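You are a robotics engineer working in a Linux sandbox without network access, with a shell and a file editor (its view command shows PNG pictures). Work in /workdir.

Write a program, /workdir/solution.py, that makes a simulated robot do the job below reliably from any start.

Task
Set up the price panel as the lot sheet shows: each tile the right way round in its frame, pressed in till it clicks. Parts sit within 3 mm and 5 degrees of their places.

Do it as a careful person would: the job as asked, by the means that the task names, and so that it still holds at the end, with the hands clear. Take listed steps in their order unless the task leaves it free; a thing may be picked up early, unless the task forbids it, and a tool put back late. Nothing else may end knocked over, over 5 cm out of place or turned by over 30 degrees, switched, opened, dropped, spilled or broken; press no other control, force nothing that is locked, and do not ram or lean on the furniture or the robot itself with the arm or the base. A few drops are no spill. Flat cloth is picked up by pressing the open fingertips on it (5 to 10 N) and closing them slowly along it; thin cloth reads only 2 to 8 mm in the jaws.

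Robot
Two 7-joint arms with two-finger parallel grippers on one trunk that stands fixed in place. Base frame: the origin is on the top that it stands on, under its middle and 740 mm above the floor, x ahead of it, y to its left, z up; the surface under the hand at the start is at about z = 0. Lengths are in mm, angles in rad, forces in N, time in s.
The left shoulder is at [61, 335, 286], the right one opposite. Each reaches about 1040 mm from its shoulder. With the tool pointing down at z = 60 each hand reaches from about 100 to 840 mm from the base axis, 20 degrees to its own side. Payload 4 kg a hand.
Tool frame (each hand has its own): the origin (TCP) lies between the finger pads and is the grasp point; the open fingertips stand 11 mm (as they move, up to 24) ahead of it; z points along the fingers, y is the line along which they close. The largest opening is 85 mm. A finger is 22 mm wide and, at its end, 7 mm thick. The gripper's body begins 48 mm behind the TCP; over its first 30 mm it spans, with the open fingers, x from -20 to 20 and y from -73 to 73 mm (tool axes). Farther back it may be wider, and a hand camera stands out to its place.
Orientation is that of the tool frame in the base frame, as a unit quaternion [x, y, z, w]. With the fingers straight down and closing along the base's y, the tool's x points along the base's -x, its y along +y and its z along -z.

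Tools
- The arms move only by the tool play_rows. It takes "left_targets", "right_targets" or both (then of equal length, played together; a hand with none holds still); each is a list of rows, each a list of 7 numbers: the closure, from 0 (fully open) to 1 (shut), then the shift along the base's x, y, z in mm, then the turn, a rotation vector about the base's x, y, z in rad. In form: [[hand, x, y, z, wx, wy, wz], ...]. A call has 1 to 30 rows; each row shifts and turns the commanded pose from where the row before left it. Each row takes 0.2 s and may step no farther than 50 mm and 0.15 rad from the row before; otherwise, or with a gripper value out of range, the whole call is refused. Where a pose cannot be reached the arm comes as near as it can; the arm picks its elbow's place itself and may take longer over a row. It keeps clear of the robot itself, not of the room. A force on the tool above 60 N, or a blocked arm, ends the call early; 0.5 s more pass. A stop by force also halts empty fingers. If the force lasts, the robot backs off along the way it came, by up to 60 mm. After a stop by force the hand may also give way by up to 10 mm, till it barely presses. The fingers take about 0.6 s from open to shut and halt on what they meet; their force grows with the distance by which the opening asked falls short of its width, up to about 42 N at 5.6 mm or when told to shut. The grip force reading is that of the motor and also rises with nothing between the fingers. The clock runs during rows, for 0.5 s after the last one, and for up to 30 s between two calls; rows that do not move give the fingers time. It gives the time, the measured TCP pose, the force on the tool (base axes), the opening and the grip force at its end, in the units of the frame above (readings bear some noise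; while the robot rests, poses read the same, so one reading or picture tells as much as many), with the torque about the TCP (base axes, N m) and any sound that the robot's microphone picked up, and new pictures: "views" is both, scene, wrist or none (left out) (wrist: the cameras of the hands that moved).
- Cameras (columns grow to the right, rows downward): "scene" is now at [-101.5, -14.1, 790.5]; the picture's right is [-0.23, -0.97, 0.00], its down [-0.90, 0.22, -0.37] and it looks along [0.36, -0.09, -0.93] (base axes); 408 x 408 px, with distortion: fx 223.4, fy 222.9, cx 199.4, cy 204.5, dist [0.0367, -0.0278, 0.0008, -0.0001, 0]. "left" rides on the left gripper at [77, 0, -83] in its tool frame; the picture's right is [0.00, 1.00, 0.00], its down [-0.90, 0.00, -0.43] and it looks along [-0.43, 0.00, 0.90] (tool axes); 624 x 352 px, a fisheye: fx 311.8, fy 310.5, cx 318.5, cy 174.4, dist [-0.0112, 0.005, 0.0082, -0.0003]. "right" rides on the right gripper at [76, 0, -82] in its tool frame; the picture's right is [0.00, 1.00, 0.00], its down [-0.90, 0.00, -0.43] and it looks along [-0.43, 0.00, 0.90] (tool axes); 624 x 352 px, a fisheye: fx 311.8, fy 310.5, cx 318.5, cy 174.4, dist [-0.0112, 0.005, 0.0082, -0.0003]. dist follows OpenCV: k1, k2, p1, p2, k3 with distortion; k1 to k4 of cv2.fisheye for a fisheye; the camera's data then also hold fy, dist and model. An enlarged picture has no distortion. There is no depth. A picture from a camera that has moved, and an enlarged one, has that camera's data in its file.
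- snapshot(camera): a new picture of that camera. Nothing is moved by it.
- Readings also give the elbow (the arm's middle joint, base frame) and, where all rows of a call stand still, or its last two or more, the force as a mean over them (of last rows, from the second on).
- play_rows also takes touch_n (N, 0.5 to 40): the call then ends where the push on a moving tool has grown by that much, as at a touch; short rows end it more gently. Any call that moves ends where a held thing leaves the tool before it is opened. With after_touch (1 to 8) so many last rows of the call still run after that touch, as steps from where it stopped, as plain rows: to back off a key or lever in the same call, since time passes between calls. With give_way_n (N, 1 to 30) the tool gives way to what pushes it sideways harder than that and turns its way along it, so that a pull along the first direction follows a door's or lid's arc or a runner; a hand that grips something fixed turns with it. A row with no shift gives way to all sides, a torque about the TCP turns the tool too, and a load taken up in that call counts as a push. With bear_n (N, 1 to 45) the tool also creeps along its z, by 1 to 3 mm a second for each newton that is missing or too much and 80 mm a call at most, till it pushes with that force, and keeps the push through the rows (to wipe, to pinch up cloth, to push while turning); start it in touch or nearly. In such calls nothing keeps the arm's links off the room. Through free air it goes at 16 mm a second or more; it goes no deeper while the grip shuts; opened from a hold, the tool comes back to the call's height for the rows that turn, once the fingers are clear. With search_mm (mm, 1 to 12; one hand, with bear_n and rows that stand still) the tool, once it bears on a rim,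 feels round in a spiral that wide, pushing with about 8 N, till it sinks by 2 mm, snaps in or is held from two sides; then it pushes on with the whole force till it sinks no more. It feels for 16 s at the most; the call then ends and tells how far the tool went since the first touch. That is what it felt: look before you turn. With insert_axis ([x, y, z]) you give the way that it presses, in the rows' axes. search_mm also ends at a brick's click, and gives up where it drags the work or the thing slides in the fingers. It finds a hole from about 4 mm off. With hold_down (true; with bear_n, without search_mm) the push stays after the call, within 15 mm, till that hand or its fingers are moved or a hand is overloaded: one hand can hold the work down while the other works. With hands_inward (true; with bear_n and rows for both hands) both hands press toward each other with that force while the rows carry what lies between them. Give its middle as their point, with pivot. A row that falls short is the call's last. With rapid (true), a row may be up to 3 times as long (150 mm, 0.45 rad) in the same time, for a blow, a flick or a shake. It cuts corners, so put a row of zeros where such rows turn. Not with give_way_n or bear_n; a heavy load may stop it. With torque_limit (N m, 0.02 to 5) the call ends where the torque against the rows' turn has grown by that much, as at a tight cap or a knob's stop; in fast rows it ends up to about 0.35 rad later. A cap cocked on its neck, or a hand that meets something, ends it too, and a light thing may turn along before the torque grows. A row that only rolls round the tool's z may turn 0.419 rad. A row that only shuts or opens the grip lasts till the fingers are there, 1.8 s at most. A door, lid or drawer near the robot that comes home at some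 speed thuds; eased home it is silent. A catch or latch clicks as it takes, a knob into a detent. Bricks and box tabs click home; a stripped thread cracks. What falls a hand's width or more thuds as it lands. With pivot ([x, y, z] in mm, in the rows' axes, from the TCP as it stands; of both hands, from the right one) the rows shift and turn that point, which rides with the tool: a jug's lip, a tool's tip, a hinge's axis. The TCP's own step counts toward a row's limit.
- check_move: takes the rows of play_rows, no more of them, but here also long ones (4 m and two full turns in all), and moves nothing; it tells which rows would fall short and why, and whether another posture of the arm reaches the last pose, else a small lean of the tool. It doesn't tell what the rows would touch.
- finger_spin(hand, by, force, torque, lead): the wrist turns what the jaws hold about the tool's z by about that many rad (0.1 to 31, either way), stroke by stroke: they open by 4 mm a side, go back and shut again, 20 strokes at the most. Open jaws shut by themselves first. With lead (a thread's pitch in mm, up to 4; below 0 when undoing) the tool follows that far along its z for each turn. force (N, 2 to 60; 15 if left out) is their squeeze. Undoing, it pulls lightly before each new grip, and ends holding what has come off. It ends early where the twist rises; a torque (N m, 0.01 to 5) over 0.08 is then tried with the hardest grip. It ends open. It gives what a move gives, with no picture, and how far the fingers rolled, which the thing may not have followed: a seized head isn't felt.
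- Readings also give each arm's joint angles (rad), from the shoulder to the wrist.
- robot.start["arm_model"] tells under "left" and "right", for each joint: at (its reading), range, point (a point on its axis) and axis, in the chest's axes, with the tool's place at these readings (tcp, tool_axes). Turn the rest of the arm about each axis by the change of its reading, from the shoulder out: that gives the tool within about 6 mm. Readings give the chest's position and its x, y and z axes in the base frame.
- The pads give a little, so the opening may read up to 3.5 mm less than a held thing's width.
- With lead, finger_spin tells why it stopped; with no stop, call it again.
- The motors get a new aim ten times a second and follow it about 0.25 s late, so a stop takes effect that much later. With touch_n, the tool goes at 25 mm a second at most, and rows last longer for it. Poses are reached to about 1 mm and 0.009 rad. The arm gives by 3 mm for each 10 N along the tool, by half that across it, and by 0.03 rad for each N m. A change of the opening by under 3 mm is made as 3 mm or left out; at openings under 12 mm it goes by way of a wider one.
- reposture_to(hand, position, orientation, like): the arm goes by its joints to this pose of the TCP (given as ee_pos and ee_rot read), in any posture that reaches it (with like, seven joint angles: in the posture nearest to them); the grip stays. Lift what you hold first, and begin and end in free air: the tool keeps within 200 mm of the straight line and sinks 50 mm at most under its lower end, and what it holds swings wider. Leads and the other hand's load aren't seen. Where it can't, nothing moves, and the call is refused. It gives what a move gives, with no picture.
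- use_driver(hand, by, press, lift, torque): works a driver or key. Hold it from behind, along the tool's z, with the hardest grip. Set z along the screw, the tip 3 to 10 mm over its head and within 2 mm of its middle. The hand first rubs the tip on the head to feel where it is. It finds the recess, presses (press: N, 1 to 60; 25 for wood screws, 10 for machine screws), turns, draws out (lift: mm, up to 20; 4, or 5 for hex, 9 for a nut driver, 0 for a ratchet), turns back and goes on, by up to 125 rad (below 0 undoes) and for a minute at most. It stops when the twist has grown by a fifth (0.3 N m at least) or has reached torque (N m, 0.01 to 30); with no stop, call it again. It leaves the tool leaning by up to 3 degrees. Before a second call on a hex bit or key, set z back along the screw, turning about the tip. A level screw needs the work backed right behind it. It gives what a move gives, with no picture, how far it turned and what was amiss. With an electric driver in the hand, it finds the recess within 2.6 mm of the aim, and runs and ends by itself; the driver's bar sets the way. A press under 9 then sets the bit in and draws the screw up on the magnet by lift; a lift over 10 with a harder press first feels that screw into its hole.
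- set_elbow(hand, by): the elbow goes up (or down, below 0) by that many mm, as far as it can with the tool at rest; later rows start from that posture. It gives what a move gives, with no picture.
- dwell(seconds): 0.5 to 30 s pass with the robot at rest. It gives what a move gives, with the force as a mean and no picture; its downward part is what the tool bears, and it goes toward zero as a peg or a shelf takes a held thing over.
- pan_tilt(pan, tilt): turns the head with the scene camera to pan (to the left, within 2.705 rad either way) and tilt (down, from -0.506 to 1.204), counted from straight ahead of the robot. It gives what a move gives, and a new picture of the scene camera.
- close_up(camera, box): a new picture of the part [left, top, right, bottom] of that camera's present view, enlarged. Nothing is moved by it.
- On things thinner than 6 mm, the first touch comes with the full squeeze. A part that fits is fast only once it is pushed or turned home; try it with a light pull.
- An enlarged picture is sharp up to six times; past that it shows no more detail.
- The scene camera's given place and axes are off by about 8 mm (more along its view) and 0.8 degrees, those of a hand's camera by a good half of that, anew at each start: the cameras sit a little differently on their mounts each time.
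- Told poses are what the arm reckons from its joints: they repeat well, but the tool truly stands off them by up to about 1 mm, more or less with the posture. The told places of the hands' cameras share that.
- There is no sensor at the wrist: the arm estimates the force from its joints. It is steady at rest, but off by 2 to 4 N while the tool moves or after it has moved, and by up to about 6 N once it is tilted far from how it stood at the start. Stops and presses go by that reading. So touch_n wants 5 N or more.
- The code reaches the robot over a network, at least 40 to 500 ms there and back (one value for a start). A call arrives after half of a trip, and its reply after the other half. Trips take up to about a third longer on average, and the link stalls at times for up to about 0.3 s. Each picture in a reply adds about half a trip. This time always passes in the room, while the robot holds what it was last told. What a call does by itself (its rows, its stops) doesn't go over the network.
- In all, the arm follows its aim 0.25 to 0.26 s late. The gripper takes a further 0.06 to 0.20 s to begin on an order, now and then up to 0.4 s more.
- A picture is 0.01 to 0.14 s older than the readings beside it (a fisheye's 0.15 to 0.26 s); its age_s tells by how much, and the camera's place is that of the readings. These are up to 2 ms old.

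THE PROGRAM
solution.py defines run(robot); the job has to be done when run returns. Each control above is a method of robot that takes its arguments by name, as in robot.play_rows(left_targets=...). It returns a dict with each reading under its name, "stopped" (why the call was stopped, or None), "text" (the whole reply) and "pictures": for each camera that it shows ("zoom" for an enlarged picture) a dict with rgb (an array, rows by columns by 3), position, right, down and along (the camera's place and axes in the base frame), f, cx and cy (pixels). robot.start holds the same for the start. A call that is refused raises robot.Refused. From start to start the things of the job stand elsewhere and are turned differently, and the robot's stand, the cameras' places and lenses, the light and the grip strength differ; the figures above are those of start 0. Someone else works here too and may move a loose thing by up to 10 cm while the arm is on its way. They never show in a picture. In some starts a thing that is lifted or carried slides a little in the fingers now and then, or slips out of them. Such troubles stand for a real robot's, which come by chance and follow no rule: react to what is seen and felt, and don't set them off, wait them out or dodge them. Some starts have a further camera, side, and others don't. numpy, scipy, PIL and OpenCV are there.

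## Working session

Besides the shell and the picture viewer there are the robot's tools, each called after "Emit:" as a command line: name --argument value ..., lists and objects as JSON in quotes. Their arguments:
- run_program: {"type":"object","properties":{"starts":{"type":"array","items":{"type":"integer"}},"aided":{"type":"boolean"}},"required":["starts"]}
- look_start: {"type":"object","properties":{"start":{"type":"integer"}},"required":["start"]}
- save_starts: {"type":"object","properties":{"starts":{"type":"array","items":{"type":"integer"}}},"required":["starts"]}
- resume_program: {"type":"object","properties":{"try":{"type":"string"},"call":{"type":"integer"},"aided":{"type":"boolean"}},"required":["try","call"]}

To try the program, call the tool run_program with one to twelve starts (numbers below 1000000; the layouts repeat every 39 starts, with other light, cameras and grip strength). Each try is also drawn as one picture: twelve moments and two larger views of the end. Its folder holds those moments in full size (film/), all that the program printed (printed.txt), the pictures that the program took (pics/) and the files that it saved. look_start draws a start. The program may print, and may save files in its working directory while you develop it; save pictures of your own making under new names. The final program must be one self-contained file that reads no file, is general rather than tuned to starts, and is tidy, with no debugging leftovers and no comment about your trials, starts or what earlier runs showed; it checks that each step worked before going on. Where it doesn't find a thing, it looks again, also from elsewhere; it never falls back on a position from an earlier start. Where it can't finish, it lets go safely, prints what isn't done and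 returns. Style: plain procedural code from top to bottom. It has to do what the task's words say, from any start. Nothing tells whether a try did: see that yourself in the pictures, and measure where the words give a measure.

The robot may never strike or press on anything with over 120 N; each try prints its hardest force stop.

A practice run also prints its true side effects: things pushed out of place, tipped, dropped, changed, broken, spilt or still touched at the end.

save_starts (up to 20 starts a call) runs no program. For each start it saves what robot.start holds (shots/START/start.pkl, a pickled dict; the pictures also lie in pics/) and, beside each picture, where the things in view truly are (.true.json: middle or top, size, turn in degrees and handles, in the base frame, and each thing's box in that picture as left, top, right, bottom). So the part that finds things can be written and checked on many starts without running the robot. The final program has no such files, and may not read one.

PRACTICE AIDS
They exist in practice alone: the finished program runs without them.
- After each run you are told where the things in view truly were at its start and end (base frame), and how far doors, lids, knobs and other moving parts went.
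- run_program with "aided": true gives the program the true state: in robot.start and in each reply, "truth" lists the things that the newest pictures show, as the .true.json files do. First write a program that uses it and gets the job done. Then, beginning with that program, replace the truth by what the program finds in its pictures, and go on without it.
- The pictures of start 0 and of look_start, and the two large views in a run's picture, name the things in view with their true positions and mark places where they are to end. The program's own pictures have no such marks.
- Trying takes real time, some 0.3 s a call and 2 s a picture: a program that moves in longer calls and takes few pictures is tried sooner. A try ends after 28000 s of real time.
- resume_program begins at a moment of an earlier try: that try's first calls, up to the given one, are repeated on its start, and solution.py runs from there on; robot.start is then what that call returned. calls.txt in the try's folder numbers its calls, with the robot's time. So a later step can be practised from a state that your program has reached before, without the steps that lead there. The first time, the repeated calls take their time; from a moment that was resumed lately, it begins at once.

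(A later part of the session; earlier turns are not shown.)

```bash
cd /workdir && sed -n 1500,1860p solution.py | cut -c1-130
```

```text
        if not measure_held(rig, view, name):
            return False
        panel = find_panel(view, rig.panel, NEARLY_ON_TABLE, {**filled_frames(rig), slot: None})
        if not note_panel(rig, panel):
            return False
        frame = at_height(frame_pose(panel, slot), frame_pose(panel, slot)[2, 3])
        shift, turn = pose_step(tool_pose(rig, hand) @ rig.in_hand[hand], frame)
        if np.linalg.norm(shift[:2]) > 6 or np.linalg.norm(turn) > 0.1:
            continue
        if not settle(rig, hand, shifted(frame, (0, 0, 7)) @ np.linalg.inv(rig.in_hand[hand]), 0.4):
            return False
        touch_down(rig, hand, 12)
        proud = (tool_pose(rig, hand) @ rig.in_hand[hand])[2, 3] - frame[2, 3]
        if proud < 5 or not holds(rig, hand, span):
            let_go(rig, hand, name, span)
            return True
        lift(rig, hand, CARRY_HEIGHT - SEATED_TOP)
    return False


def lies_in_frame(rig, name, slot):
    shift, turn = pose_step(frame_pose(rig.panel, slot), rig.tiles[name].pose)
    return np.linalg.norm(shift[:2]) < 2.5 and shift[2] < 5 and abs(turn[2]) < 0.06


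def press_home(rig, slot):
    """Presses the tile in a frame with the closed fingertips. Returns whether it clicked in."""
    x, y, _ = frame_pose(rig.panel, slot)[:3, 3]
    choices = []
    for hand in HANDS:
        yaws = yaw_of(tool_pose(rig, hand) @ HAND_DOWN) + np.arange(12) * np.pi / 6
        tools = [flat_pose(x, y, SEATED_TOP + tip_length(0), yaw) @ HAND_DOWN for yaw in yaws]
        joints, costs = postures(rig, hand, tools, 0, 16)
        choices.append((costs.min() + 2 * (hand != rig.active), hand, joints[costs.argmin()]))
    cost, hand, joints = min(choices, key=lambda choice: choice[0])
    set_opening(rig, hand, 0)
    if cost == np.inf or not go_to(rig, hand, joints):
        return False
    if touch_down(rig, hand, 25) and tool_pose(rig, hand)[2, 3] - tip_length(0) < SEATED_TOP + 6:
        for force in (30, 45):
            if not rig.clicked:
                play(rig, hand, [np.zeros(6)] * 9, bear_n=force)
        if not rig.clicked:
            play(rig, hand, [(0, 0, -0.6, 0, 0, 0)] * 5 + [np.zeros(6)] * 2)
    lift(rig, hand, 35)
    return rig.clicked


def drag(rig, name, slot):
    """Slides a tile that no grip fits to a handier place, with the closed fingertips on its face."""
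    pose, plan = rig.tiles[name].pose, plan_drag(rig, name, slot)
    if plan and go_to(rig, plan.hand, plan.joints):
        set_opening(rig, plan.hand, 0)
        # A leaning hand is soft, so it may bear on the tile without a touch being felt.
        if touch_down(rig, plan.hand, 32):
            lift(rig, plan.hand, -2)
        glide(rig, plan.hand, shifted(tool_pose(rig, plan.hand), plan.pull), 6.0)
        lift(rig, plan.hand, 50)
        pose = shifted(pose, plan.pull)
    lose_track(rig, name, pose)


def move_tile(rig, name, slot, plan):
    """Picks the tile up and lets go of it in its frame, on a handier spot, or else back on the table."""
    origin, hand, span = rig.tiles[name].pose, plan.hand, plan.grip.span
    may_go_back = origin[2, 3] < TILE_THICKNESS + 2 or lies_in_frame(rig, name, slot)
    try:
        if not pick_up(rig, name, plan):
            return
        rig.clicked_in.discard(name)
        if plan.direct and set_in(rig, hand, name, span, slot):
            return
        rig.detours[name] += 1
        goals = ([] if plan.direct else [plan.goal]) + ([origin] if may_go_back else [])
        goals += [flat_pose(x, y, TILE_THICKNESS, yaw_of(origin)) for x, y, _ in free_spots(rig, name)[:3]]
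        if lay_down(rig, hand, name, span, goals) is not plan.goal:
            rig.setbacks[name, hand, plan.grip.quarter] += 1
        if plan.direct and is_known(rig, name):
            find_panel_again(rig)
    finally:
        if rig.in_hand[hand] is not None:
            lay_down(rig, hand, name, span, [])


def seat_tile(rig, name, slot):
    """Works on one tile till it has clicked into its frame. Returns whether it has."""
    rig.clicked, may_press = name in rig.clicked_in, True
    for _ in range(10):
        if not is_known(rig, name):
            find_tile_again(rig, name)
            if not is_known(rig, name):
                return False
        if lies_in_frame(rig, name, slot) and may_press:
            if press_home(rig, slot):
                del rig.tiles[name]
                rig.seated[slot] = name
                rig.clicked_in.add(name)
                return True
            may_press = False
            lose_track(rig, name, rig.tiles[name].pose)
            continue
        plan = plan_move(rig, name, slot)
        rig.clicked, may_press = False, True
        if plan is None:
            drag(rig, name, slot)
        else:
            move_tile(rig, name, slot, plan)
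    return False


# ---------------------------------------------------------------- the job

def seat_easiest(rig, wanted, waiting):
    """Strikes the frame whose tile is the handiest off the waiting list, and seats that tile."""
    def effort(slot):
        name = wanted[slot]
        ways = ways_to_pick(rig, name, rig.tiles[name].pose) if is_known(rig, name) else []
        plans = direct_plans(rig, name, slot, ways)
        return plans[0].total if plans else np.inf

    slot = min(waiting, key=effort)
    waiting.remove(slot)
    seat_tile(rig, wanted[slot], slot)


def check_panel(rig):
    """Looks whether each tile that was pressed in sits in its frame, and strikes off the others."""
    doubtful, earlier = dict(rig.seated), []
    for _ in range(3):
        view = doubtful and look_at(rig, rig.panel, 300, earlier)
        if not view or not sees_panel(rig, view):
            continue
        for slot, name in list(doubtful.items()):
            frame = frame_pose(rig.panel, slot)
            tile = fit_tile(view, name, frame)
            if tile and tile.sure and tile.name == name and np.linalg.norm((tile.pose - frame)[:3, 3]) < 2.5:
                del doubtful[slot]
    for slot, name in doubtful.items():
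        del rig.seated[slot]
        lose_track(rig, name, frame_pose(rig.panel, slot))


def survey(rig):
    """Finds the panel, the sheet and the tiles. Returns the tile that is wanted in each frame."""
    if not find_panel_and_sheet(rig):
        print("The panel or the lot sheet was not found.")
        return {}
    views = []
    for hand in HANDS:
        taken = calibrate(rig, hand)
        if taken is None:
            print(f"The {hand} camera could not be calibrated on the panel.")
            return {}
        views += taken
    wanted = read_sheet(rig)
    print("The sheet shows:", ", ".join(wanted[slot] for slot in sorted(wanted)))
    search_table(rig, wanted.values(), views)
    return wanted


def guarded(rig, step, *details):
    """Runs a step of the job. If it breaks off, a hand that is low is raised and None is returned."""
    try:
        return step(rig, *details)
    except (rig.robot.Refused, ArithmeticError, LookupError, ValueError, cv2.error) as fault:
        print(f"A step broke off: {fault!r}")
    for hand in HANDS:
        if tool_pose(rig, hand)[2, 3] < 70:
            lift(rig, hand, 50)
    return None


def run(robot):
    rig = make_rig(robot)
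    wanted = guarded(rig, survey) or {}
    for _ in range(3):
        waiting = [slot for slot in wanted if slot not in rig.seated]
        if not waiting:
            break
        for _ in range(len(waiting)):
            guarded(rig, seat_easiest, wanted, waiting)
        guarded(rig, check_panel)
    undone = [f"{wanted[slot]} is not in its frame" if slot in wanted else f"frame {slot + 1} is not filled"
              for slot in range(len(FRAMES)) if slot not in rig.seated]
    print("Not done: " + "; ".join(undone) if undone else "All tiles are pressed into their frames.")


# The print on each kind of tile and on the panel: PNG masks of the whole face.
PRINTS = {
    "MERLUZA": (
        "iVBORw0KGgoAAAANSUhEUgAAAewAAABmAgMAAAB0GEr5AAAADFBMVEUAAABVVVWqqqr////Bf2LRAAAEjUlEQVR4"
        "2u1Yu24cNxQ9XM3aShTAU0hGgBRKkSqN/Aeh8gVjQOsqRWo19h94ypRCYCStGjdaFypSpRHTpBZSp9jCMIxEgKez"
        "LI33pOA8OBxyyHXiIgBPscsZDHn4OPfBCyQkJCQkJCQkJCQk+DCXBYQEAAgcCQAPD4/mi4cLUWBPNh/J7vPDYi9r"
        "27loexaYAxByD6KYL4rF/EgPKAEUXup9kmTVtRQEe1xiq2s/A6Af274XJC8BQHe8a3R8DwD6zfWQcGbPIAOQ67VA"
        "GO9zo33cLX68G90gLfQg2wAwj+BuQc8OiV82Ps+8n4af216jE59+HO5svIOOhZcfxG0NPOIWMdz4Pp6VBut/wv15"
        "PPftZtyutuUK4rmvDdY8qDURHlDEc6+M70Pcsh+Yfm4ZzX1ucO8GuWMQz10aZ5TFrzueW3k/XJukmdeNtWcyfPe3"
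        "HvdVE0AUHp+Etb0EoOPPW5NGTMcSXmKnbQiS7NzIFknKJixcdo9oQ4gRSzSekuTKHHsd2PPcsRcOg42whbKTeStw"
        "EeQOqIqR3LNeasgbTchp7iwUSmK5twGgOQAJsOxm8uHcsdjtZQ4JoLI3dTYVQsW/8mlf9h4VEmCIuwSy/lDYziQf"
        "cVeRTuWq6xLkrpqhDV9xQPKNNiCNTyKlJgHgtOOua9udZCNRC0ig9DmqxR6+nnZkw1Cnem4EuCs9Ab+Uj49DTnQg"
        "87Xq2uN1W3v+ABACYChUUMVJ7bZfYVXbOrW468gQFWHjhSHzHEDFCO7DiKFvI2W+2oD7M81dhwZ+HelRzw2PQdtD"
        "O3xLTJZ8GinzsndrauTQZ+NzzMPrZhkpc9jcxTT3bpj7FTaSucGd+7nvae6Qx/wuzH1iyEL0lpGH7mMh7gjr1ons"
        "asBdWc7F5lYj7j8W97999OjBhhmymTj4uO38SI2GffMCF/3Tcl4AkMrRLTft10wcsA1gdna+iFq38kbqn44wWbxw"
        "JQ7IAIjF88IacuY8aeX3nOxE7Eo5hCtxMAUmglpTAU+euTpstx5FDROHaO5VKFKwpXF6sswl84FhycC6J0OJcglB"
        "NUN91TzcMWU+cKTSey9Z7eiylHEvUda95KCpbW2R5F/Ls1/Plq/1y0td6yKAnb661VTA+lqZl/suSdZNvcysr1Ut"
        "935zF+rLbVzrl+/kF+3F54AkeUM9FWMYrvx7Xnc/vtrXFewcvzWPOxcv2xMrzOqE8Fx7nOddT72rXUZ2beUVpTeh"
        "z/zcDK771nVpq4ftmb84E+KuptZNOIzMvNxeTZaCMr8/DyeBVNLRzYgDp3YJLAPAFwB/P/HdqPZJrhqFT+gcT7WW"
        "BzpvhN3oGt+YysY+yRoA7g2v/zOXl6gm9+rcFUX/7FrvRw4kN+1HBHQ+nRpULvf0tmu9dAaZ3nbl9LrVpN1Vrii6"
        "Ls0UdjAzKQfdSz93+HJ77TIy/ND835SjybcXf9s8ndzK4RSy4Q7s2v3ePdH/P7trcZXDsY3u31cAW3YOrJbNkaz1"
        "VGgZ5o8KAJ4/GVH/1m3nGh8L8yVvniEhISEhISEhISEh4X+JfwAzAkwVpNbicwAAAABJRU5ErkJggg=="),
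    "LUBINA": (
        "iVBORw0KGgoAAAANSUhEUgAAAewAAABmAgMAAAB0GEr5AAAADFBMVEUAAABVVVWqqqr////Bf2LRAAAECklEQVR4"
        "2u2av27UQBDGPx/mSAgSpgiKUBApKOiSN8CPcM0pEYoQBRWiuEewqChTIQqKFCng3NJQ3T5COpoUaYiiQOECKbmL"
        "46Hw2be2d9br3F4iJE8Tez32b/9+szsXoLXWWmuttdZa+9/Mka6f7AGY7Ob373wAJwMAuL8PINmZXkzt7H36iW8A"
        "8EmkL9D2rDDZSR07X5G5cPaSiCie3RMRUQQAeEZEdJVdZJbW4w4REQXZC1Nc9gIA3KPcRbZOw37y5JvXvsJD0Tg3"
        "/dPTsKPGA7avKNxg2d6c7S7aU0XZGlsdu+yOotO7rLdrlY09xUBU69NbCHvDqD7+QthLRvXxq1pigX1XUfaA0y/L"
        "bEc1AW+R7QSck2+VDZWy9bi1dQPs57fIXubYG3qtMTLaBjDk1Y5bdJ4Ndghg61Cl0QCAIFDHPtdWnx/zj94w42KN"
        "fcHH3bVFs2NjtfMZNZh3nhuEVgcAxgtgi/rQ6uSON8LeqLBjhRpcn+1q2EuVm1gAQGCJvQQApH7WrVQyElU1uD57"
        "oGEXQpk3W4ve/Lrm9NFHHwAuGY/ehzI7ssUeFgVGH8o8ABBRlTbnPD9kypfL0rIAtm8QylJ2bJs9Zp8ERTalC9yx"
        "yP5sEMocSf4tsscD9tFakUDparTI7voGocyV2MX5MRfb+W6qvfGUHdgb7xXfmI2qqNo/h26pMhWxyZ6yob2o38dl"
        "ci4qwdX+WfBCx3YtshWvT1TSF00jmQV2GIahqE7cdPMeKNhCxZZts5RfGynya5t53myFiIhENb+2meffrpAV+sBD"
        "OeM2Z5+fc0mPI82oOI3itwvm6JNwD84VXxmp2Ibt9oy3qFml6s4JJmx39gop2K4+flYcTNmixOarVrR9jUOvSbs7"
        "QJaviw1n4almtLwm7XZ8zovti0sL7CgPF0uKk6fDshPBs13deHWy/e/JIMq3u28VbE2tB4ds77g6XcvtOFUiSnx0"
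        "sxJZ19JfEC5Uvxs8lHRtVPioLJtabUn9nB+7r1DMMXRIP9n+8rPCacRGdwiw+Y24Rl3KiUfHcK5d6jRDx5ZCWeea"
        "bDIQUWWuR1IXV7MytWyh0Wkt+w/PDgx1LdAOgYZ9zrM9wxh6zEulbg4AifBlVPpbYfegCftUuwHVBdJAyOwkBIBO"
        "ma3t80mtfid1PSbtzqncWC27sO0b6weW6TG/vGxM2fhSN9xHdT0mB1/RiH2iPFGXk0265VkJ/I4pm2aHq7FqVo2F"
        "NgOWfT6S9wPG+5af+dXHZnmHI7mV12NP1qcXv1QLecLnHS7kJRzJOhQo1/fvULpZfZQyB3sAcLYu+fSn18P03wvS"
        "1SsAhLMPXoUAElAIrPqB/H3R4PzxeESTA7TWWmuttdZaa63dtv0DFTuXvu/yGmIAAAAASUVORK5CYII="),
    "EXTRA": (
        "iVBORw0KGgoAAAANSUhEUgAAAIoAAABmBAMAAADmLxSuAAAAMFBMVEUAAAAREREiIiIzMzNERERVVVVmZmZ3d3eI"
        "iIiZmZmqqqq7u7vMzMzd3d3u7u7///97EBgKAAACgElEQVR42u2VvWtTURjGfzfNhyW2XHBxUYKICA7tqgitRRAn"
        "I4iLg5k6VGiDbp2CDoJLg5spqLNLiw7FgjQODm5x0CIam3YpOtjQxqbNTfI43I/efP0D5fzg5pz7kYf3ed5z7gWD"
        "wWAwGAwGg+H4YrnDvQyWUpFffHr8Hpo3sd7Y1O++8x9r3xh+C4BWFgC4lIev2S6xNXlUIzuS0iQlbY0oIDXmz3IA"
        "LEnaZ6AKc5JK3JeUGe2n4gBYwWyASlJSnQ3JoW8tygIx96L/94g7VP3zCnUgcTEF2wOizAJxADL+pag72NCaAVil"
        "ncthrQCzOD8jm9dAH2hXxoAXfxMP4RRwHoB0rlN/Sar782TIP5akPYAxSTAk6R+wIEmqdTmyg55D3bXnGpJ3+B33"
        "TtNQgliXCpAol8vlj0DbrXO2N5Gpc1eAFkRT8ABidv8e1QJLDe+OpF3fkctrGJZacUmZzloqYUkHoDFotSsHMXAc"
        "11hYJRV+Lh78hAiK/1aB29BUEaZ6cgnC5BFALN15x19RzavuQmlSDMUb5OJMT9+5PonbTUlbnblMSPohqem1v/Fi"
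        "Q2r1qAR762R4vQQqtyQxJykNiSDp8b6OAJ6AKhDN9Dp66W6Ao8zSHe+XtUm0CLCejzqwf/kL1Ea8pPZGgYkiWPFD"
        "2E8yUfRVNlN99/QuZyQtn/AS6HDUhh2pBa8CR7VBjp4D2YMSDOV634t5iGRIQ7NQWKx2r4ejWuKSDtww93rS5ayk"
        "UlRSCZiTZPev5TTwHVaB4a50Bb+BC3Fg2Tsmw++Xeb8h638K8BTq8ynaADPjrAN8LtCCw2c2DacAeWC7YFdL5gNo"
        "MBgMBoPBYDj2/AfP7sC46v7T8AAAAABJRU5ErkJggg=="),
    "FAO 27": (
        "iVBORw0KGgoAAAANSUhEUgAAATsAAABIAgMAAAD0c7qPAAAADFBMVEUAAABVVVWqqqr////Bf2LRAAADj0lEQVR4"
        "2u2Xv24URxzHP7Oc8YETsUiOEjkioaBJUsRvwBQgykSRzrUfgCgu8gD7CBFRqFJQpAmXwi1RIuYBKFwhCheWECiS"
        "kbxIKBy+ZX8pZnZm1je7t6RDul9xNzvzm+9+f39nFlaykpW8r6Lc/5cFfCRVCTuw8fTvb/Z3GpWtZ8jd261d5x9o"
        "+W4fuO+ndtq4X0sjzYN2K5+KiMhPLRIPRaQGlMTbOvGui4gU0V67+4zyUQovSzlB+x/Ysv/qIKJnx1dSW7vxcjv+"
        "zc19EZYvuq26Jy4textzgMzP6wXdg4H22phbfh/62RCRb93/tWhPXzwspxk0oRERkVdhr5NZxO/tUn4jAAo/O15w"
        "+Vq053UP3iigKr0YOQXIH1EtALwYhhcte+gxcGdStPGOEv77ZTKZTCbweYjYhojIM/WDiIhxqpdEaqukVSL6Aa9o"
        "x0bbvVJrG6GDgFfZN2kml29oLoVwJO3NQ1bnwKmhLoCrYXkGFQDTk78MOcz78DTMIrx/gHverQnZtfp9eHOHlTtX"
        "v2hrVK2nIgpHB96Jw9KAwb5/lEiCBmJ/cbqVziefeTdiXDk1qs93mMOmW4ELcdp34JVGM474xeU5nzqnuclNqPv6"
        "lQKM8a+Ss0eDfSj8ytUovIv9oGBdRPR1m1NNZ1ZRyQOw7jsGD0XKPn5jwJRtPnKW3yc+ykpDL17uLFF95+I94NC7"
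        "4WgJnn1jTz/PtE+StVZX6+K3BO8K4Op9DL5VJPE0CFU/3i5w6sMrLMGrqEJfSJlbuLq2WvN3xlPtnL7QcLS+q/rw"
        "FFAhNvFNmt+PQG2i1y/BK6OCVYv8VAE8jdVJ1e+xAYwCtu67NaNBL5C8GJmbtQ+PGO9uAbABrE2ihNbGJlmw6hrw"
        "xgQA02fvKLbcuLQZtfAOgCfpBpV1nR4Wr3TnxmaMdw6QbQbyy+PMKV3p78Ze/wD4N1Z/N7x1bfPX420Dj852j048"
        "HQ8rgAc3vyfGK+IrbN7l/QRebs/B83+2rkbhTqObah/IL48OhtBEsr6+mHV9QNiTJupEddqkZfyytjP2/MNs4SI4"
        "iN8IeKmUOmfHh37hMA2gB+CV4QR67Rf2Egk1kF8ZfFk3UX1jer/XOvHyNj9+dfNP+H/8fP24VvDc8qq3h31fZp3l"
        "5vDkFgA/D/xebZLpeOpoHU9dJUy/siunH/+u5c5e1HanzegxMI1vQytZyUreZ/kPFeDHUK0CR6gAAAAASUVORK5C"
        "YII="),
    "FAO 34": (
        "iVBORw0KGgoAAAANSUhEUgAAATsAAABIAgMAAAD0c7qPAAAADFBMVEUAAABVVVWqqqr////Bf2LRAAAD6ElEQVR4"
        "2u2Yv28jRRTHP7OxY0OEvEVAKELKFUdDY2oahv8gEk6qK67kR3Eu6G9LylQ0NGlOgEPh/8BzfwGnQyeaKyxxQig5"
        "iZWwLiZZ9lHM7O7sD+/mhASNnxR5PPPmO9/35r15z4GtbGUr/5Wofw0wgfM6Xv8I1Kc/Qu876J/NPaX+I26+NWWQ"
        "zye/fGmHOwl8YmrHHEom2RftVoKFiFzrEtxCRF7Y8cBT9WTs441FRCK38kBERFb1w63Cnt3Syu9jERFTnO/DA0q8"
        "I0YiqYcTNPlYA4R2/Jmb+6pY3rUfb+LUhC/OWvktRESWPpcSibFPeSySULiji99ubmRh8JH7vO/U1qrdf8pzTzG/"
        "zHWzmRXAQ5E4KF9XFS8QEZE1Tt3JOjcpm0kc+JOddnst/R4AhZV9f/lm7gYKiIft9u4VF5Bz8aJsICJaOY1ARPSo"
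        "2d4LEbmYwajAG4iIpN8s/AjcE0lgbDV2RFLGzXimzFW76JfIwpoCbwWHFm9PJOFhu//CImr2gTTiLwPcKTQSeEnm"
        "5QQvf3tljGyc9CxeCPwJTJ8UKq9OuMl178BaNeDF5XC+esvuD4Gl+8tUJXvJxCosg4b8Dct4f7gpDcyBdc0pPYun"
        "YT7seA90fjQAxjos55cbmtj4jPbb8RQQG7tfOzyp4qlTWIOCtGRbB56DovpkHqYalhDAVQnPP/SjGahnkQKMx6+p"
        "dIUAUxjmgdOA1z8GnjF0NgYdlS21Zy5Lkw2beoCJy3yaSsSv9laiLrwQhLhiLM3nHpGaRrz49fEONEReqmyK5xCE"
        "pBtPnaLgd7rs1ZCQVHKmSe4SwBld9mr3gvh41YpzeQ4MGVavo94fRIjIikBEYli4d1Vl5cLfkDISmc1mIpKeR/X4"
        "K6gk1QSrV8TnoPRPcOy6rLc3+c/OTHK8DR3duvnCfH6PNcAAGImraEaDNhlpOiK8ws9UTlB2SgPDGh7N/ILacgkv"
        "du3Fvod3MJvp1qRprEYA2sTAXVeLspB6/5h3dO1R3xjPPh4x8AYoU0tJVSk6t8NLgOCUg3qKD7vvo+bk0NahB5cv"
        "yq0M71qPmtv4r4Rno2IfIO8PYtjVj88A8+oE4IOI63uX9Xwzpe7OJlzx5e/GVhbbbq82vgd+Ogx9tlfZ4GVbSPea"
        "HHp9D4LvK9Xhude8uALS8pbl/dXA2klgTRzkxunKz4XCyCZ7S4RjZ4zCdlZZNXNmRlXGbfFSwWPqVTMn2ZM8vc17"
        "EGaX456Cnx2p++VCiUe9tR6FGbDDSz8E4Ddvs5v6ui0/4k14PJ0CF+/5m57OgUd5vsSv+ZP5eDapTp38MNn+L2Ir"
        "W/m/5R9qimVVxuG1EAAAAABJRU5ErkJggg=="),
    "SALVAJE": (
        "iVBORw0KGgoAAAANSUhEUgAAATsAAABIAgMAAAD0c7qPAAAADFBMVEUAAABVVVWqqqr////Bf2LRAAADXElEQVR4"
        "2u2WP48bRRiHn/HZXCQjeZs7iIJ0KelCTZMJ4gMkSHaafAQKvsH5Q5AgqChowBG6ggJR4Okpck2oKGhIQZDY4hIZ"
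        "vNlfiplZz+7YjpEo9y08O56dZ9//M9BLL7300sv/IaZ5Ov1y/cgBMIX1hR8XwOgu6ws4sTx3nNiTDx+EHSeWBVNg"
        "yoJFBzyWVPtHSVd+rAHO/PRcmsO5VMUtS8kiL2Erg7j4A2B+jyoPky+VfmrBgU1N2iPHkqRXAAMFHcJXx34qyf/W"
        "h+j3vp/Ng36pDqv4oHwtk8i7uxmudfZ4jGl42APsDWqXwETetGivkWoYSBUcSZJ7s71RzWtA0dGh0W/l1/0L++01"
        "wL33fCALgHnyjgMbIj48kAe8unjmH4runsj7a8sawB1jTmdt3hCq6G+7i1eGv4cdnoPnjzP9huAdbVm3eSUUFGFU"
        "zttu75HljjmKvOEWngNL7Q7k8ZONocl5NLzKdRNa6STsq4DRz59ceF75xKa8CoqmfHOe+Q70hWvxBGC+/8h5XrtA"
        "KhhiQ7iqvOCmwDu2Za/X2fzoU7p0OS/mdVnuLbjI8+oeW7/VdQs46Dfy3nwzj8/88LV3fNkqEIExUc2ybJrHPt5v"
        "fni34aUF7FJetbfgIu+lN3jU8NoFEngFuMN4ehCTzyKqrOA+juXmqjQ5XZfXLP3x6ec7eWXKG6Q864AFmKddHg/L"
        "b0g6X34ilVvWHMAsN3s0nVpuSLImNNxV059hIv0tzWGpcGxNpDlLKR5TXZlIlxhJdhB4VcIbS83p5pv7RHJbeQNa"
        "ebEppk6BbE6juLY9yMOk5AHcuMWbosc5D/sECmN384DrDGzyh4mtgxdvK+P9AtdPY9l/VYDuZ9eDP5dSzVnwkeY0"
        "kTEhQOO4dnkcAxNfUtt/a39dQhu32E7HTPO4qLa00rxfwXrD6xRIK8cLJYHa069YYeHRbPZBzvPl8es9cxOGtWtf"
        "bTK55b0Qkoozqdz4j1uSLuG2NIextOJ2eL3rv/Z9rY5JPJGuEt6Z33suWTiWKh+aml3x4B8H8Cxco1rODyeci1fK"
        "CgwvAf+zQ95aSv/acI3yOoQvX/lEsVH3gVTDDam2NCWdR3o0e2g7fWW676Z3+m1o++aQ+2AvvfTSSy//TV4DiDsj"
        "dGQwsjcAAAAASUVORK5CYII="),
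    "ANZUELO": (
        "iVBORw0KGgoAAAANSUhEUgAAATsAAABIAgMAAAD0c7qPAAAADFBMVEUAAABVVVWqqqr////Bf2LRAAACuUlEQVR4"
        "2u2Wv27UQBCHv9040UUpzkWQEH+kK+ihosUdbZA4aHkAihTpYzoKCirqFFShuZYKP0IeIMUpUqQIBemEInFg46HY"
        "tXe9dnw50SDkX3FnrT3fzs7OzC4MGjRo0KD/VJvTzuFDkTkwFgHGUjIWoxMtsoAdkYwvZmiOyNLa3REpk5qi66cE"
        "YvOUAqg+l2IgsoBzUJ+7efaTV+us9j7AVtriaTfl7cCk19UjAA5aPOV4m02LWR9Om9Btt3iRc0QnDZNUenjbgUkX"
        "j9S3KHvDtxuYNHl2lke+Rd4bv4kNSOxh6hQgyQAYAfBd7X4r4aIJkJcgly4YcP7sMGUSTvRQRCSDsYjJZQAlIhkb"
        "fj7/tlgp7L8k7IhcheuNyWuvlR/dtC98CsqMpVundunseLy3/yOQbAUvh3IV74HbvXJVchcgbtjjLbJ6lhF15S1D"
        "nkgVQ0MvgKxVvxqfp11Nn96sjEP/VIOn0jrrZ+s1Q+3yMFu44OzXhZz+DU83X45WVVs/zwTMc2kCOYSVdCNejLCw"
        "vKPq5Z6/vcWNeJHHKyzvwivOOdDsV586gyAtnjpWNqFzz/dZ/Zn9snwRYKIqTA1egppWXabM6qYraeMMumaFyvnn"
        "Za4z2m9V2whivww8/zZBu+gGPOPuab29S2ukXY8IeTph5HhRK22oNzUFNYV8BurkcWL8U1PMkD4GPmQJH+8dtHZ/"
        "w94FCsYiKJHqV0Tm1a2gpHq6wr5LnlSXiOZ6m43A7MKW39Rp5Y3RPDhUA57yDukoNMo7eJfd51sEb5RKqn258Jtq"
        "bbTs4P0IDlXt50lVcMaTvdCoa4fLzP/C52Uer2xmWpm6qIYyl6d31/Fiv//Vegtw1lkeZwC/wvtVgpgWEhcIcIr4"
        "1fDzNXyduIPCyza5C/J07Uvtrefr3ncHDRo0aNC/pD8UkxVY1JAVBgAAAABJRU5ErkJggg=="),
    "FRESCO": (
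        "iVBORw0KGgoAAAANSUhEUgAAATsAAABIAgMAAAD0c7qPAAAADFBMVEUAAABVVVWqqqr////Bf2LRAAADlklEQVR4"
        "2u2XMW/bRhTHf2Qo2YGLSkPaAm2AaOjSTvkGPQToUnTgYiFIPeQDtLCWzuFHcICgWT20QGEHqKcMLdAwWbsYKOAl"
        "HYTCDpowAwc1tkWJr8MdyTtRJp1OLaA36N478v7837u7/z3Byla2spX9P8wz7XtKt0m8CYA8AjohRS9wJ3z1tYnf"
        "fyAPY+PfCbOv6rhPRNshxjkGesaXGNg2ncBHInJuBm6LyMtL4Enk4m0UneCJiMgYKLoPL4E3cfH0C2cAN0REJLfG"
        "zUsc/8LMXnUiX+e3C7CrMx8Ba7rbj9r5icOvVzH1jZuWVLXfwg/nm4OqLYi/A9y1/Da8cFlwDa5ZQ6NFmAa8vh2Y"
        "7UlQUfVUNdqL3h4vG8YQWHmI6NT4B9WQFyMgAXiquufmUX4bIPGAo/3HEzxQILeeH0OfdeDNxvbOwsf1+ppNqRfx"
        "nsiEnsjMTENEIq6I5PgikuKJyJgbIhKZnub5xg51Y1Kc+EMkgj59yCPyGNZb8NJl6y3D4ZBAL+sBBPQh02FQz9+i"
        "zRbiT5D9in1qVukMGNN63sL6TLvnyjAQKrxU+14znhcZflcy+Snf1Znr/qysPFpzm1V41nw/3YPplvY6ZQoDQkKI"
        "FdD59VZcjDgdhvsXJNrSgwmVHhyWIpDCvVJle5Y8GelbK9Sr8XwcLAk+VNZ8m2wJP2x+GzbpJfykld/ciU5N+3EL"
        "v4vxjp0oHy1T7YWj04Qnd934oXu/vjW/PHbj6fVC9DSot/l5SFzbdEHLRS+PgBcAJ1vf28ewu8f5OjWhsvCyA5gC"
        "cPTFuCCeD8vnP/zyElC/6W8FLojU8Y7KoclrQNkT9n8kv/1qMK4OVwAzYkVfc5TG+Z4BkbI6OpvMrSVXsZ6nEb5B"
        "23qI+1JBSor8RTCAGSl0dDhrxMvriS53igA3IYKUFPwIX1V4F6xvrIyCe5sAyTPwdkZXgTgH3lXPlcHj2+gb4HXz"
        "ffSZyMyqN8a+iOR7+lQ/qaqQNUuMGvdzuvAkL6iKdf/GZMvFqM6v59ZD45LUvKqBBEeMGvnNFuuhIsiqVOVW9/wS"
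        "eM6VNK525qklYbvGn7TgZYsb5i/T7lRK8Yfb3Zg/T0y9UeTPJDD/l/Wu1OqNLQD+LH+06PAlAL+36l+MVYwBnIyA"
        "6QBArgOZ1sO/R8D0Zk2vhkqXajCEBL47QnhTKE4C3E9CMSJ98sGDwuV+svT/zMpWtrKV/dftH0iEiIJBLf8sAAAA"
        "AElFTkSuQmCC"),
    "1": (
        "iVBORw0KGgoAAAANSUhEUgAAAFoAAACKBAMAAADYuEAeAAAAMFBMVEUAAAAREREiIiIzMzNERERVVVVmZmZ3d3eI"
        "iIiZmZmqqqq7u7vMzMzd3d3u7u7///97EBgKAAABBUlEQVR42u2XzQnCQBCFZ2NUUMSNFxtQELzahB3YhFV49u7F"
        "EuxASAnpQDswwWP+ngeDSjRxggYjmXcayMdjZni7S4hEIpFIxJfK/jTTFNlcnymAgAu33QK0eQSfNh3wadMGACDk"
        "wM0EZnkPj+DTc4BNG+s7/LbvifMAI8plx1uASY8WO6QUZqaqd342iBupoV5UOSsolO9v0ihEq8r0HZfYNz7q27xV"
        "4SEpBrqIQSf77Bi5izAqs0FVi8SiMhmszpT/ep+USddjSqF/S9/fnebqpMgiotaD18YjIsvVwTKVyb6XY+q3Zd9C"
        "//Vp8PfJu3SNvKddsoiIXAXtdeVvWSQSicrWBdxaojVY0XyjAAAAAElFTkSuQmCC"),
    "2": (
        "iVBORw0KGgoAAAANSUhEUgAAAFoAAACKBAMAAADYuEAeAAAAMFBMVEUAAAAREREiIiIzMzNERERVVVVmZmZ3d3eI"
        "iIiZmZmqqqq7u7vMzMzd3d3u7u7///97EBgKAAACUElEQVR42u2Xv0scQRTH3+3qxQsEJo0STHGXJoWQxEJLOYhY"
        "qpB/4Ir0kfwF+Q9Mm8JGxEISCLGxi2DvCRYBEVYSbXUkmEhu916avd15szNvZkGwmW+zOnz23fs1b2YBgoKCgoL8"
        "1aguRYuvnwmQp6dfpPP1+c84Urbd5tmxDVSVvefgZoKadu3w1BVWtGl1I0GD1iz0ugnGVBjhaTTr2ARHiYUemvL4"
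        "Am36aShqYqWzqucP0a6PFfodQ//Wu6pxKexVS8dHmcifDwTXPV2NnmKbrafRPfWH33bi519Vuqu93S9j+tcGAIi+"
        "K2HeaIWsttGEsnSrNbbBjmJ8YK1NUYqXinFKPyp7qEhlS6EFyUm59QfFRs8Ua5TulDSYaJpvYWDQg06Mg0nSWurr"
        "ABCXi+imm+XikHpyiACAcAVwViBvqjQzT5VR9AcsnpTlVTo+ddJbyt+HLkfIru65vFbb2xnkU9X0Xwcck1l05KCX"
        "yTzp8nCTwLd6V2n6RP7b403P0Iks+IONHj+/eNPaAOVjnKDwDQtHfer1KksveJxRthAHfELWXYcIc2he8CHSky19"
        "VSfEDzW6Cc+hRoiDtv9etN818r1Iq3jA+0HvBY7NGJMqpo77Gsne0DFCImL6211OEPV4tO6XsWLHEGBpUoAcQkPm"
        "x9fJPn1tBTlJ+2y306Pp0xI+9+8RPQd16DWvS33+iDKevhaq7XG/D4ZIS7tFSOjYL7z8MQt1ciLukaZRtmvRUCvf"
        "d0tTT6QfnZd85wn5dET5WJI0/Qjf1kFBQUH19R9zxHb+/ZEHDgAAAABJRU5ErkJggg=="),
    "3": (
        "iVBORw0KGgoAAAANSUhEUgAAAFoAAACKBAMAAADYuEAeAAAAMFBMVEUAAAAREREiIiIzMzNERERVVVVmZmZ3d3eI"
        "iIiZmZmqqqq7u7vMzMzd3d3u7u7///97EBgKAAACpElEQVR42u2XPUxTURTHTz9oEUNSmJU06GCcahzUxKQ4A4kb"
        "OokbG4mrUVkciXXVxBIdXEwsGkAGI4OauFRNHJxEBwciKQ8TpR/vvePQR+/XuR9v9v6X177+enruef977imAl5eX"
        "1/+tDHEve/bMeNxqNh2+nr36GvuKnk7Z4PPbyBSvl4x5LaOobsWQRR1lhfps7qGqXlkDzyKlnzQ8jLRqJP1cQ3cp"
        "eAR1WnFcYl9tFR5CvS4r9ISB/qHQdQPdlj2YjQyGwPEgoZIbBeHjWLKPnPgo98PrFYBzvBdxS6Kr7KO3AABQ5Ol9"
        "EDNhzgxnAACgU+Vi5bT0+2RF7ww002JyjWr63VtXPTShFlyJ3Ru82iU2l3wjooqOyTWfXB/sjAUIAPCVomN7Zymw"
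        "vH9ra0Il2UpFb9npPHvZsOe9yDqcQ/vcG9AHYM3kIuuYH6yhL3CGrZi6fWENIHeJvT8YMYU9Km3iJUhBtw2uUrUA"
        "KWK/gBT0F6O/ZX2DNLHxSSralrhEx/NpaK7gDvWG4lKa2Cw4FVsxf9E6Hpy4xQX/ZE/3Dqqbx6mfxCVrTboN/VFC"
        "qKo/SgiNKkeJ6elESicy0agcJY50RviJhTLulwAAfi2Tp40QNMvGKHpi6dGZZIhzT78vc9y8OKmhufVwT21eZ0uW"
        "4WdiMfKw9JGY0I5x9B8hb2bgodXD0C+5aKEQ+xrnzuv94twmBpTk6bzhavho7tl3ODkn7K6GUN8jf812HAt42jiE"
        "AXSGhVXGK0Z6R3p/HNFh2Dz0Rb7nkMjAJ6Gpe71yntURMSwpHmzXtKHXAmKk3tOE7pAhTtNwrOk8MyR9X5fgNAE/"
        "1pfq1LbERjdMjzh3k19rvFGxjTxXHjYREXF3827Z5d8owCRAK/B/1b28vLwU/QO4E6tw0kqXzgAAAABJRU5ErkJg"
        "gg=="),
    "5": (
        "iVBORw0KGgoAAAANSUhEUgAAAFoAAACKBAMAAADYuEAeAAAAMFBMVEUAAAAREREiIiIzMzNERERVVVVmZmZ3d3eI"
        "iIiZmZmqqqq7u7vMzMzd3d3u7u7///97EBgKAAACbUlEQVR42u2Xv2sUQRTH3879MJdEsiCkXlQUQUwQRVIYjhDE"
        "TouAjaAEW/8Bq0OwFCOkuyCEdDY5uxSCpkgXEghpLJLTTquEaLyE3OZZLDs7N/Pe7KwmAWFeNTf7ue/OvH3znRkA"
        "Hz58+PDhHoFsvX7IMfEVs6+NXMSSEYXen7WQpVEY2i4vyaCAZ7AQDadIB1BklviX+T6TkQT/w9cRZissNBInupw2"
        "orSxf8OBltoftx1mIOldl5xAIToqRIcnr10mxx3cm7oZ4tZq8yvzt/XUmeoAV9Mf8SxDS2MbhceKq32nv7F8Hj3v"
        "McEDCg/k4znNMzep3LAOiw1zhYqYTdvR8K6eb8sirswb2tVDHj+qFtCGSkPX7utY8P1BTdO65GtQhBYNrWMAbfFN"
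```

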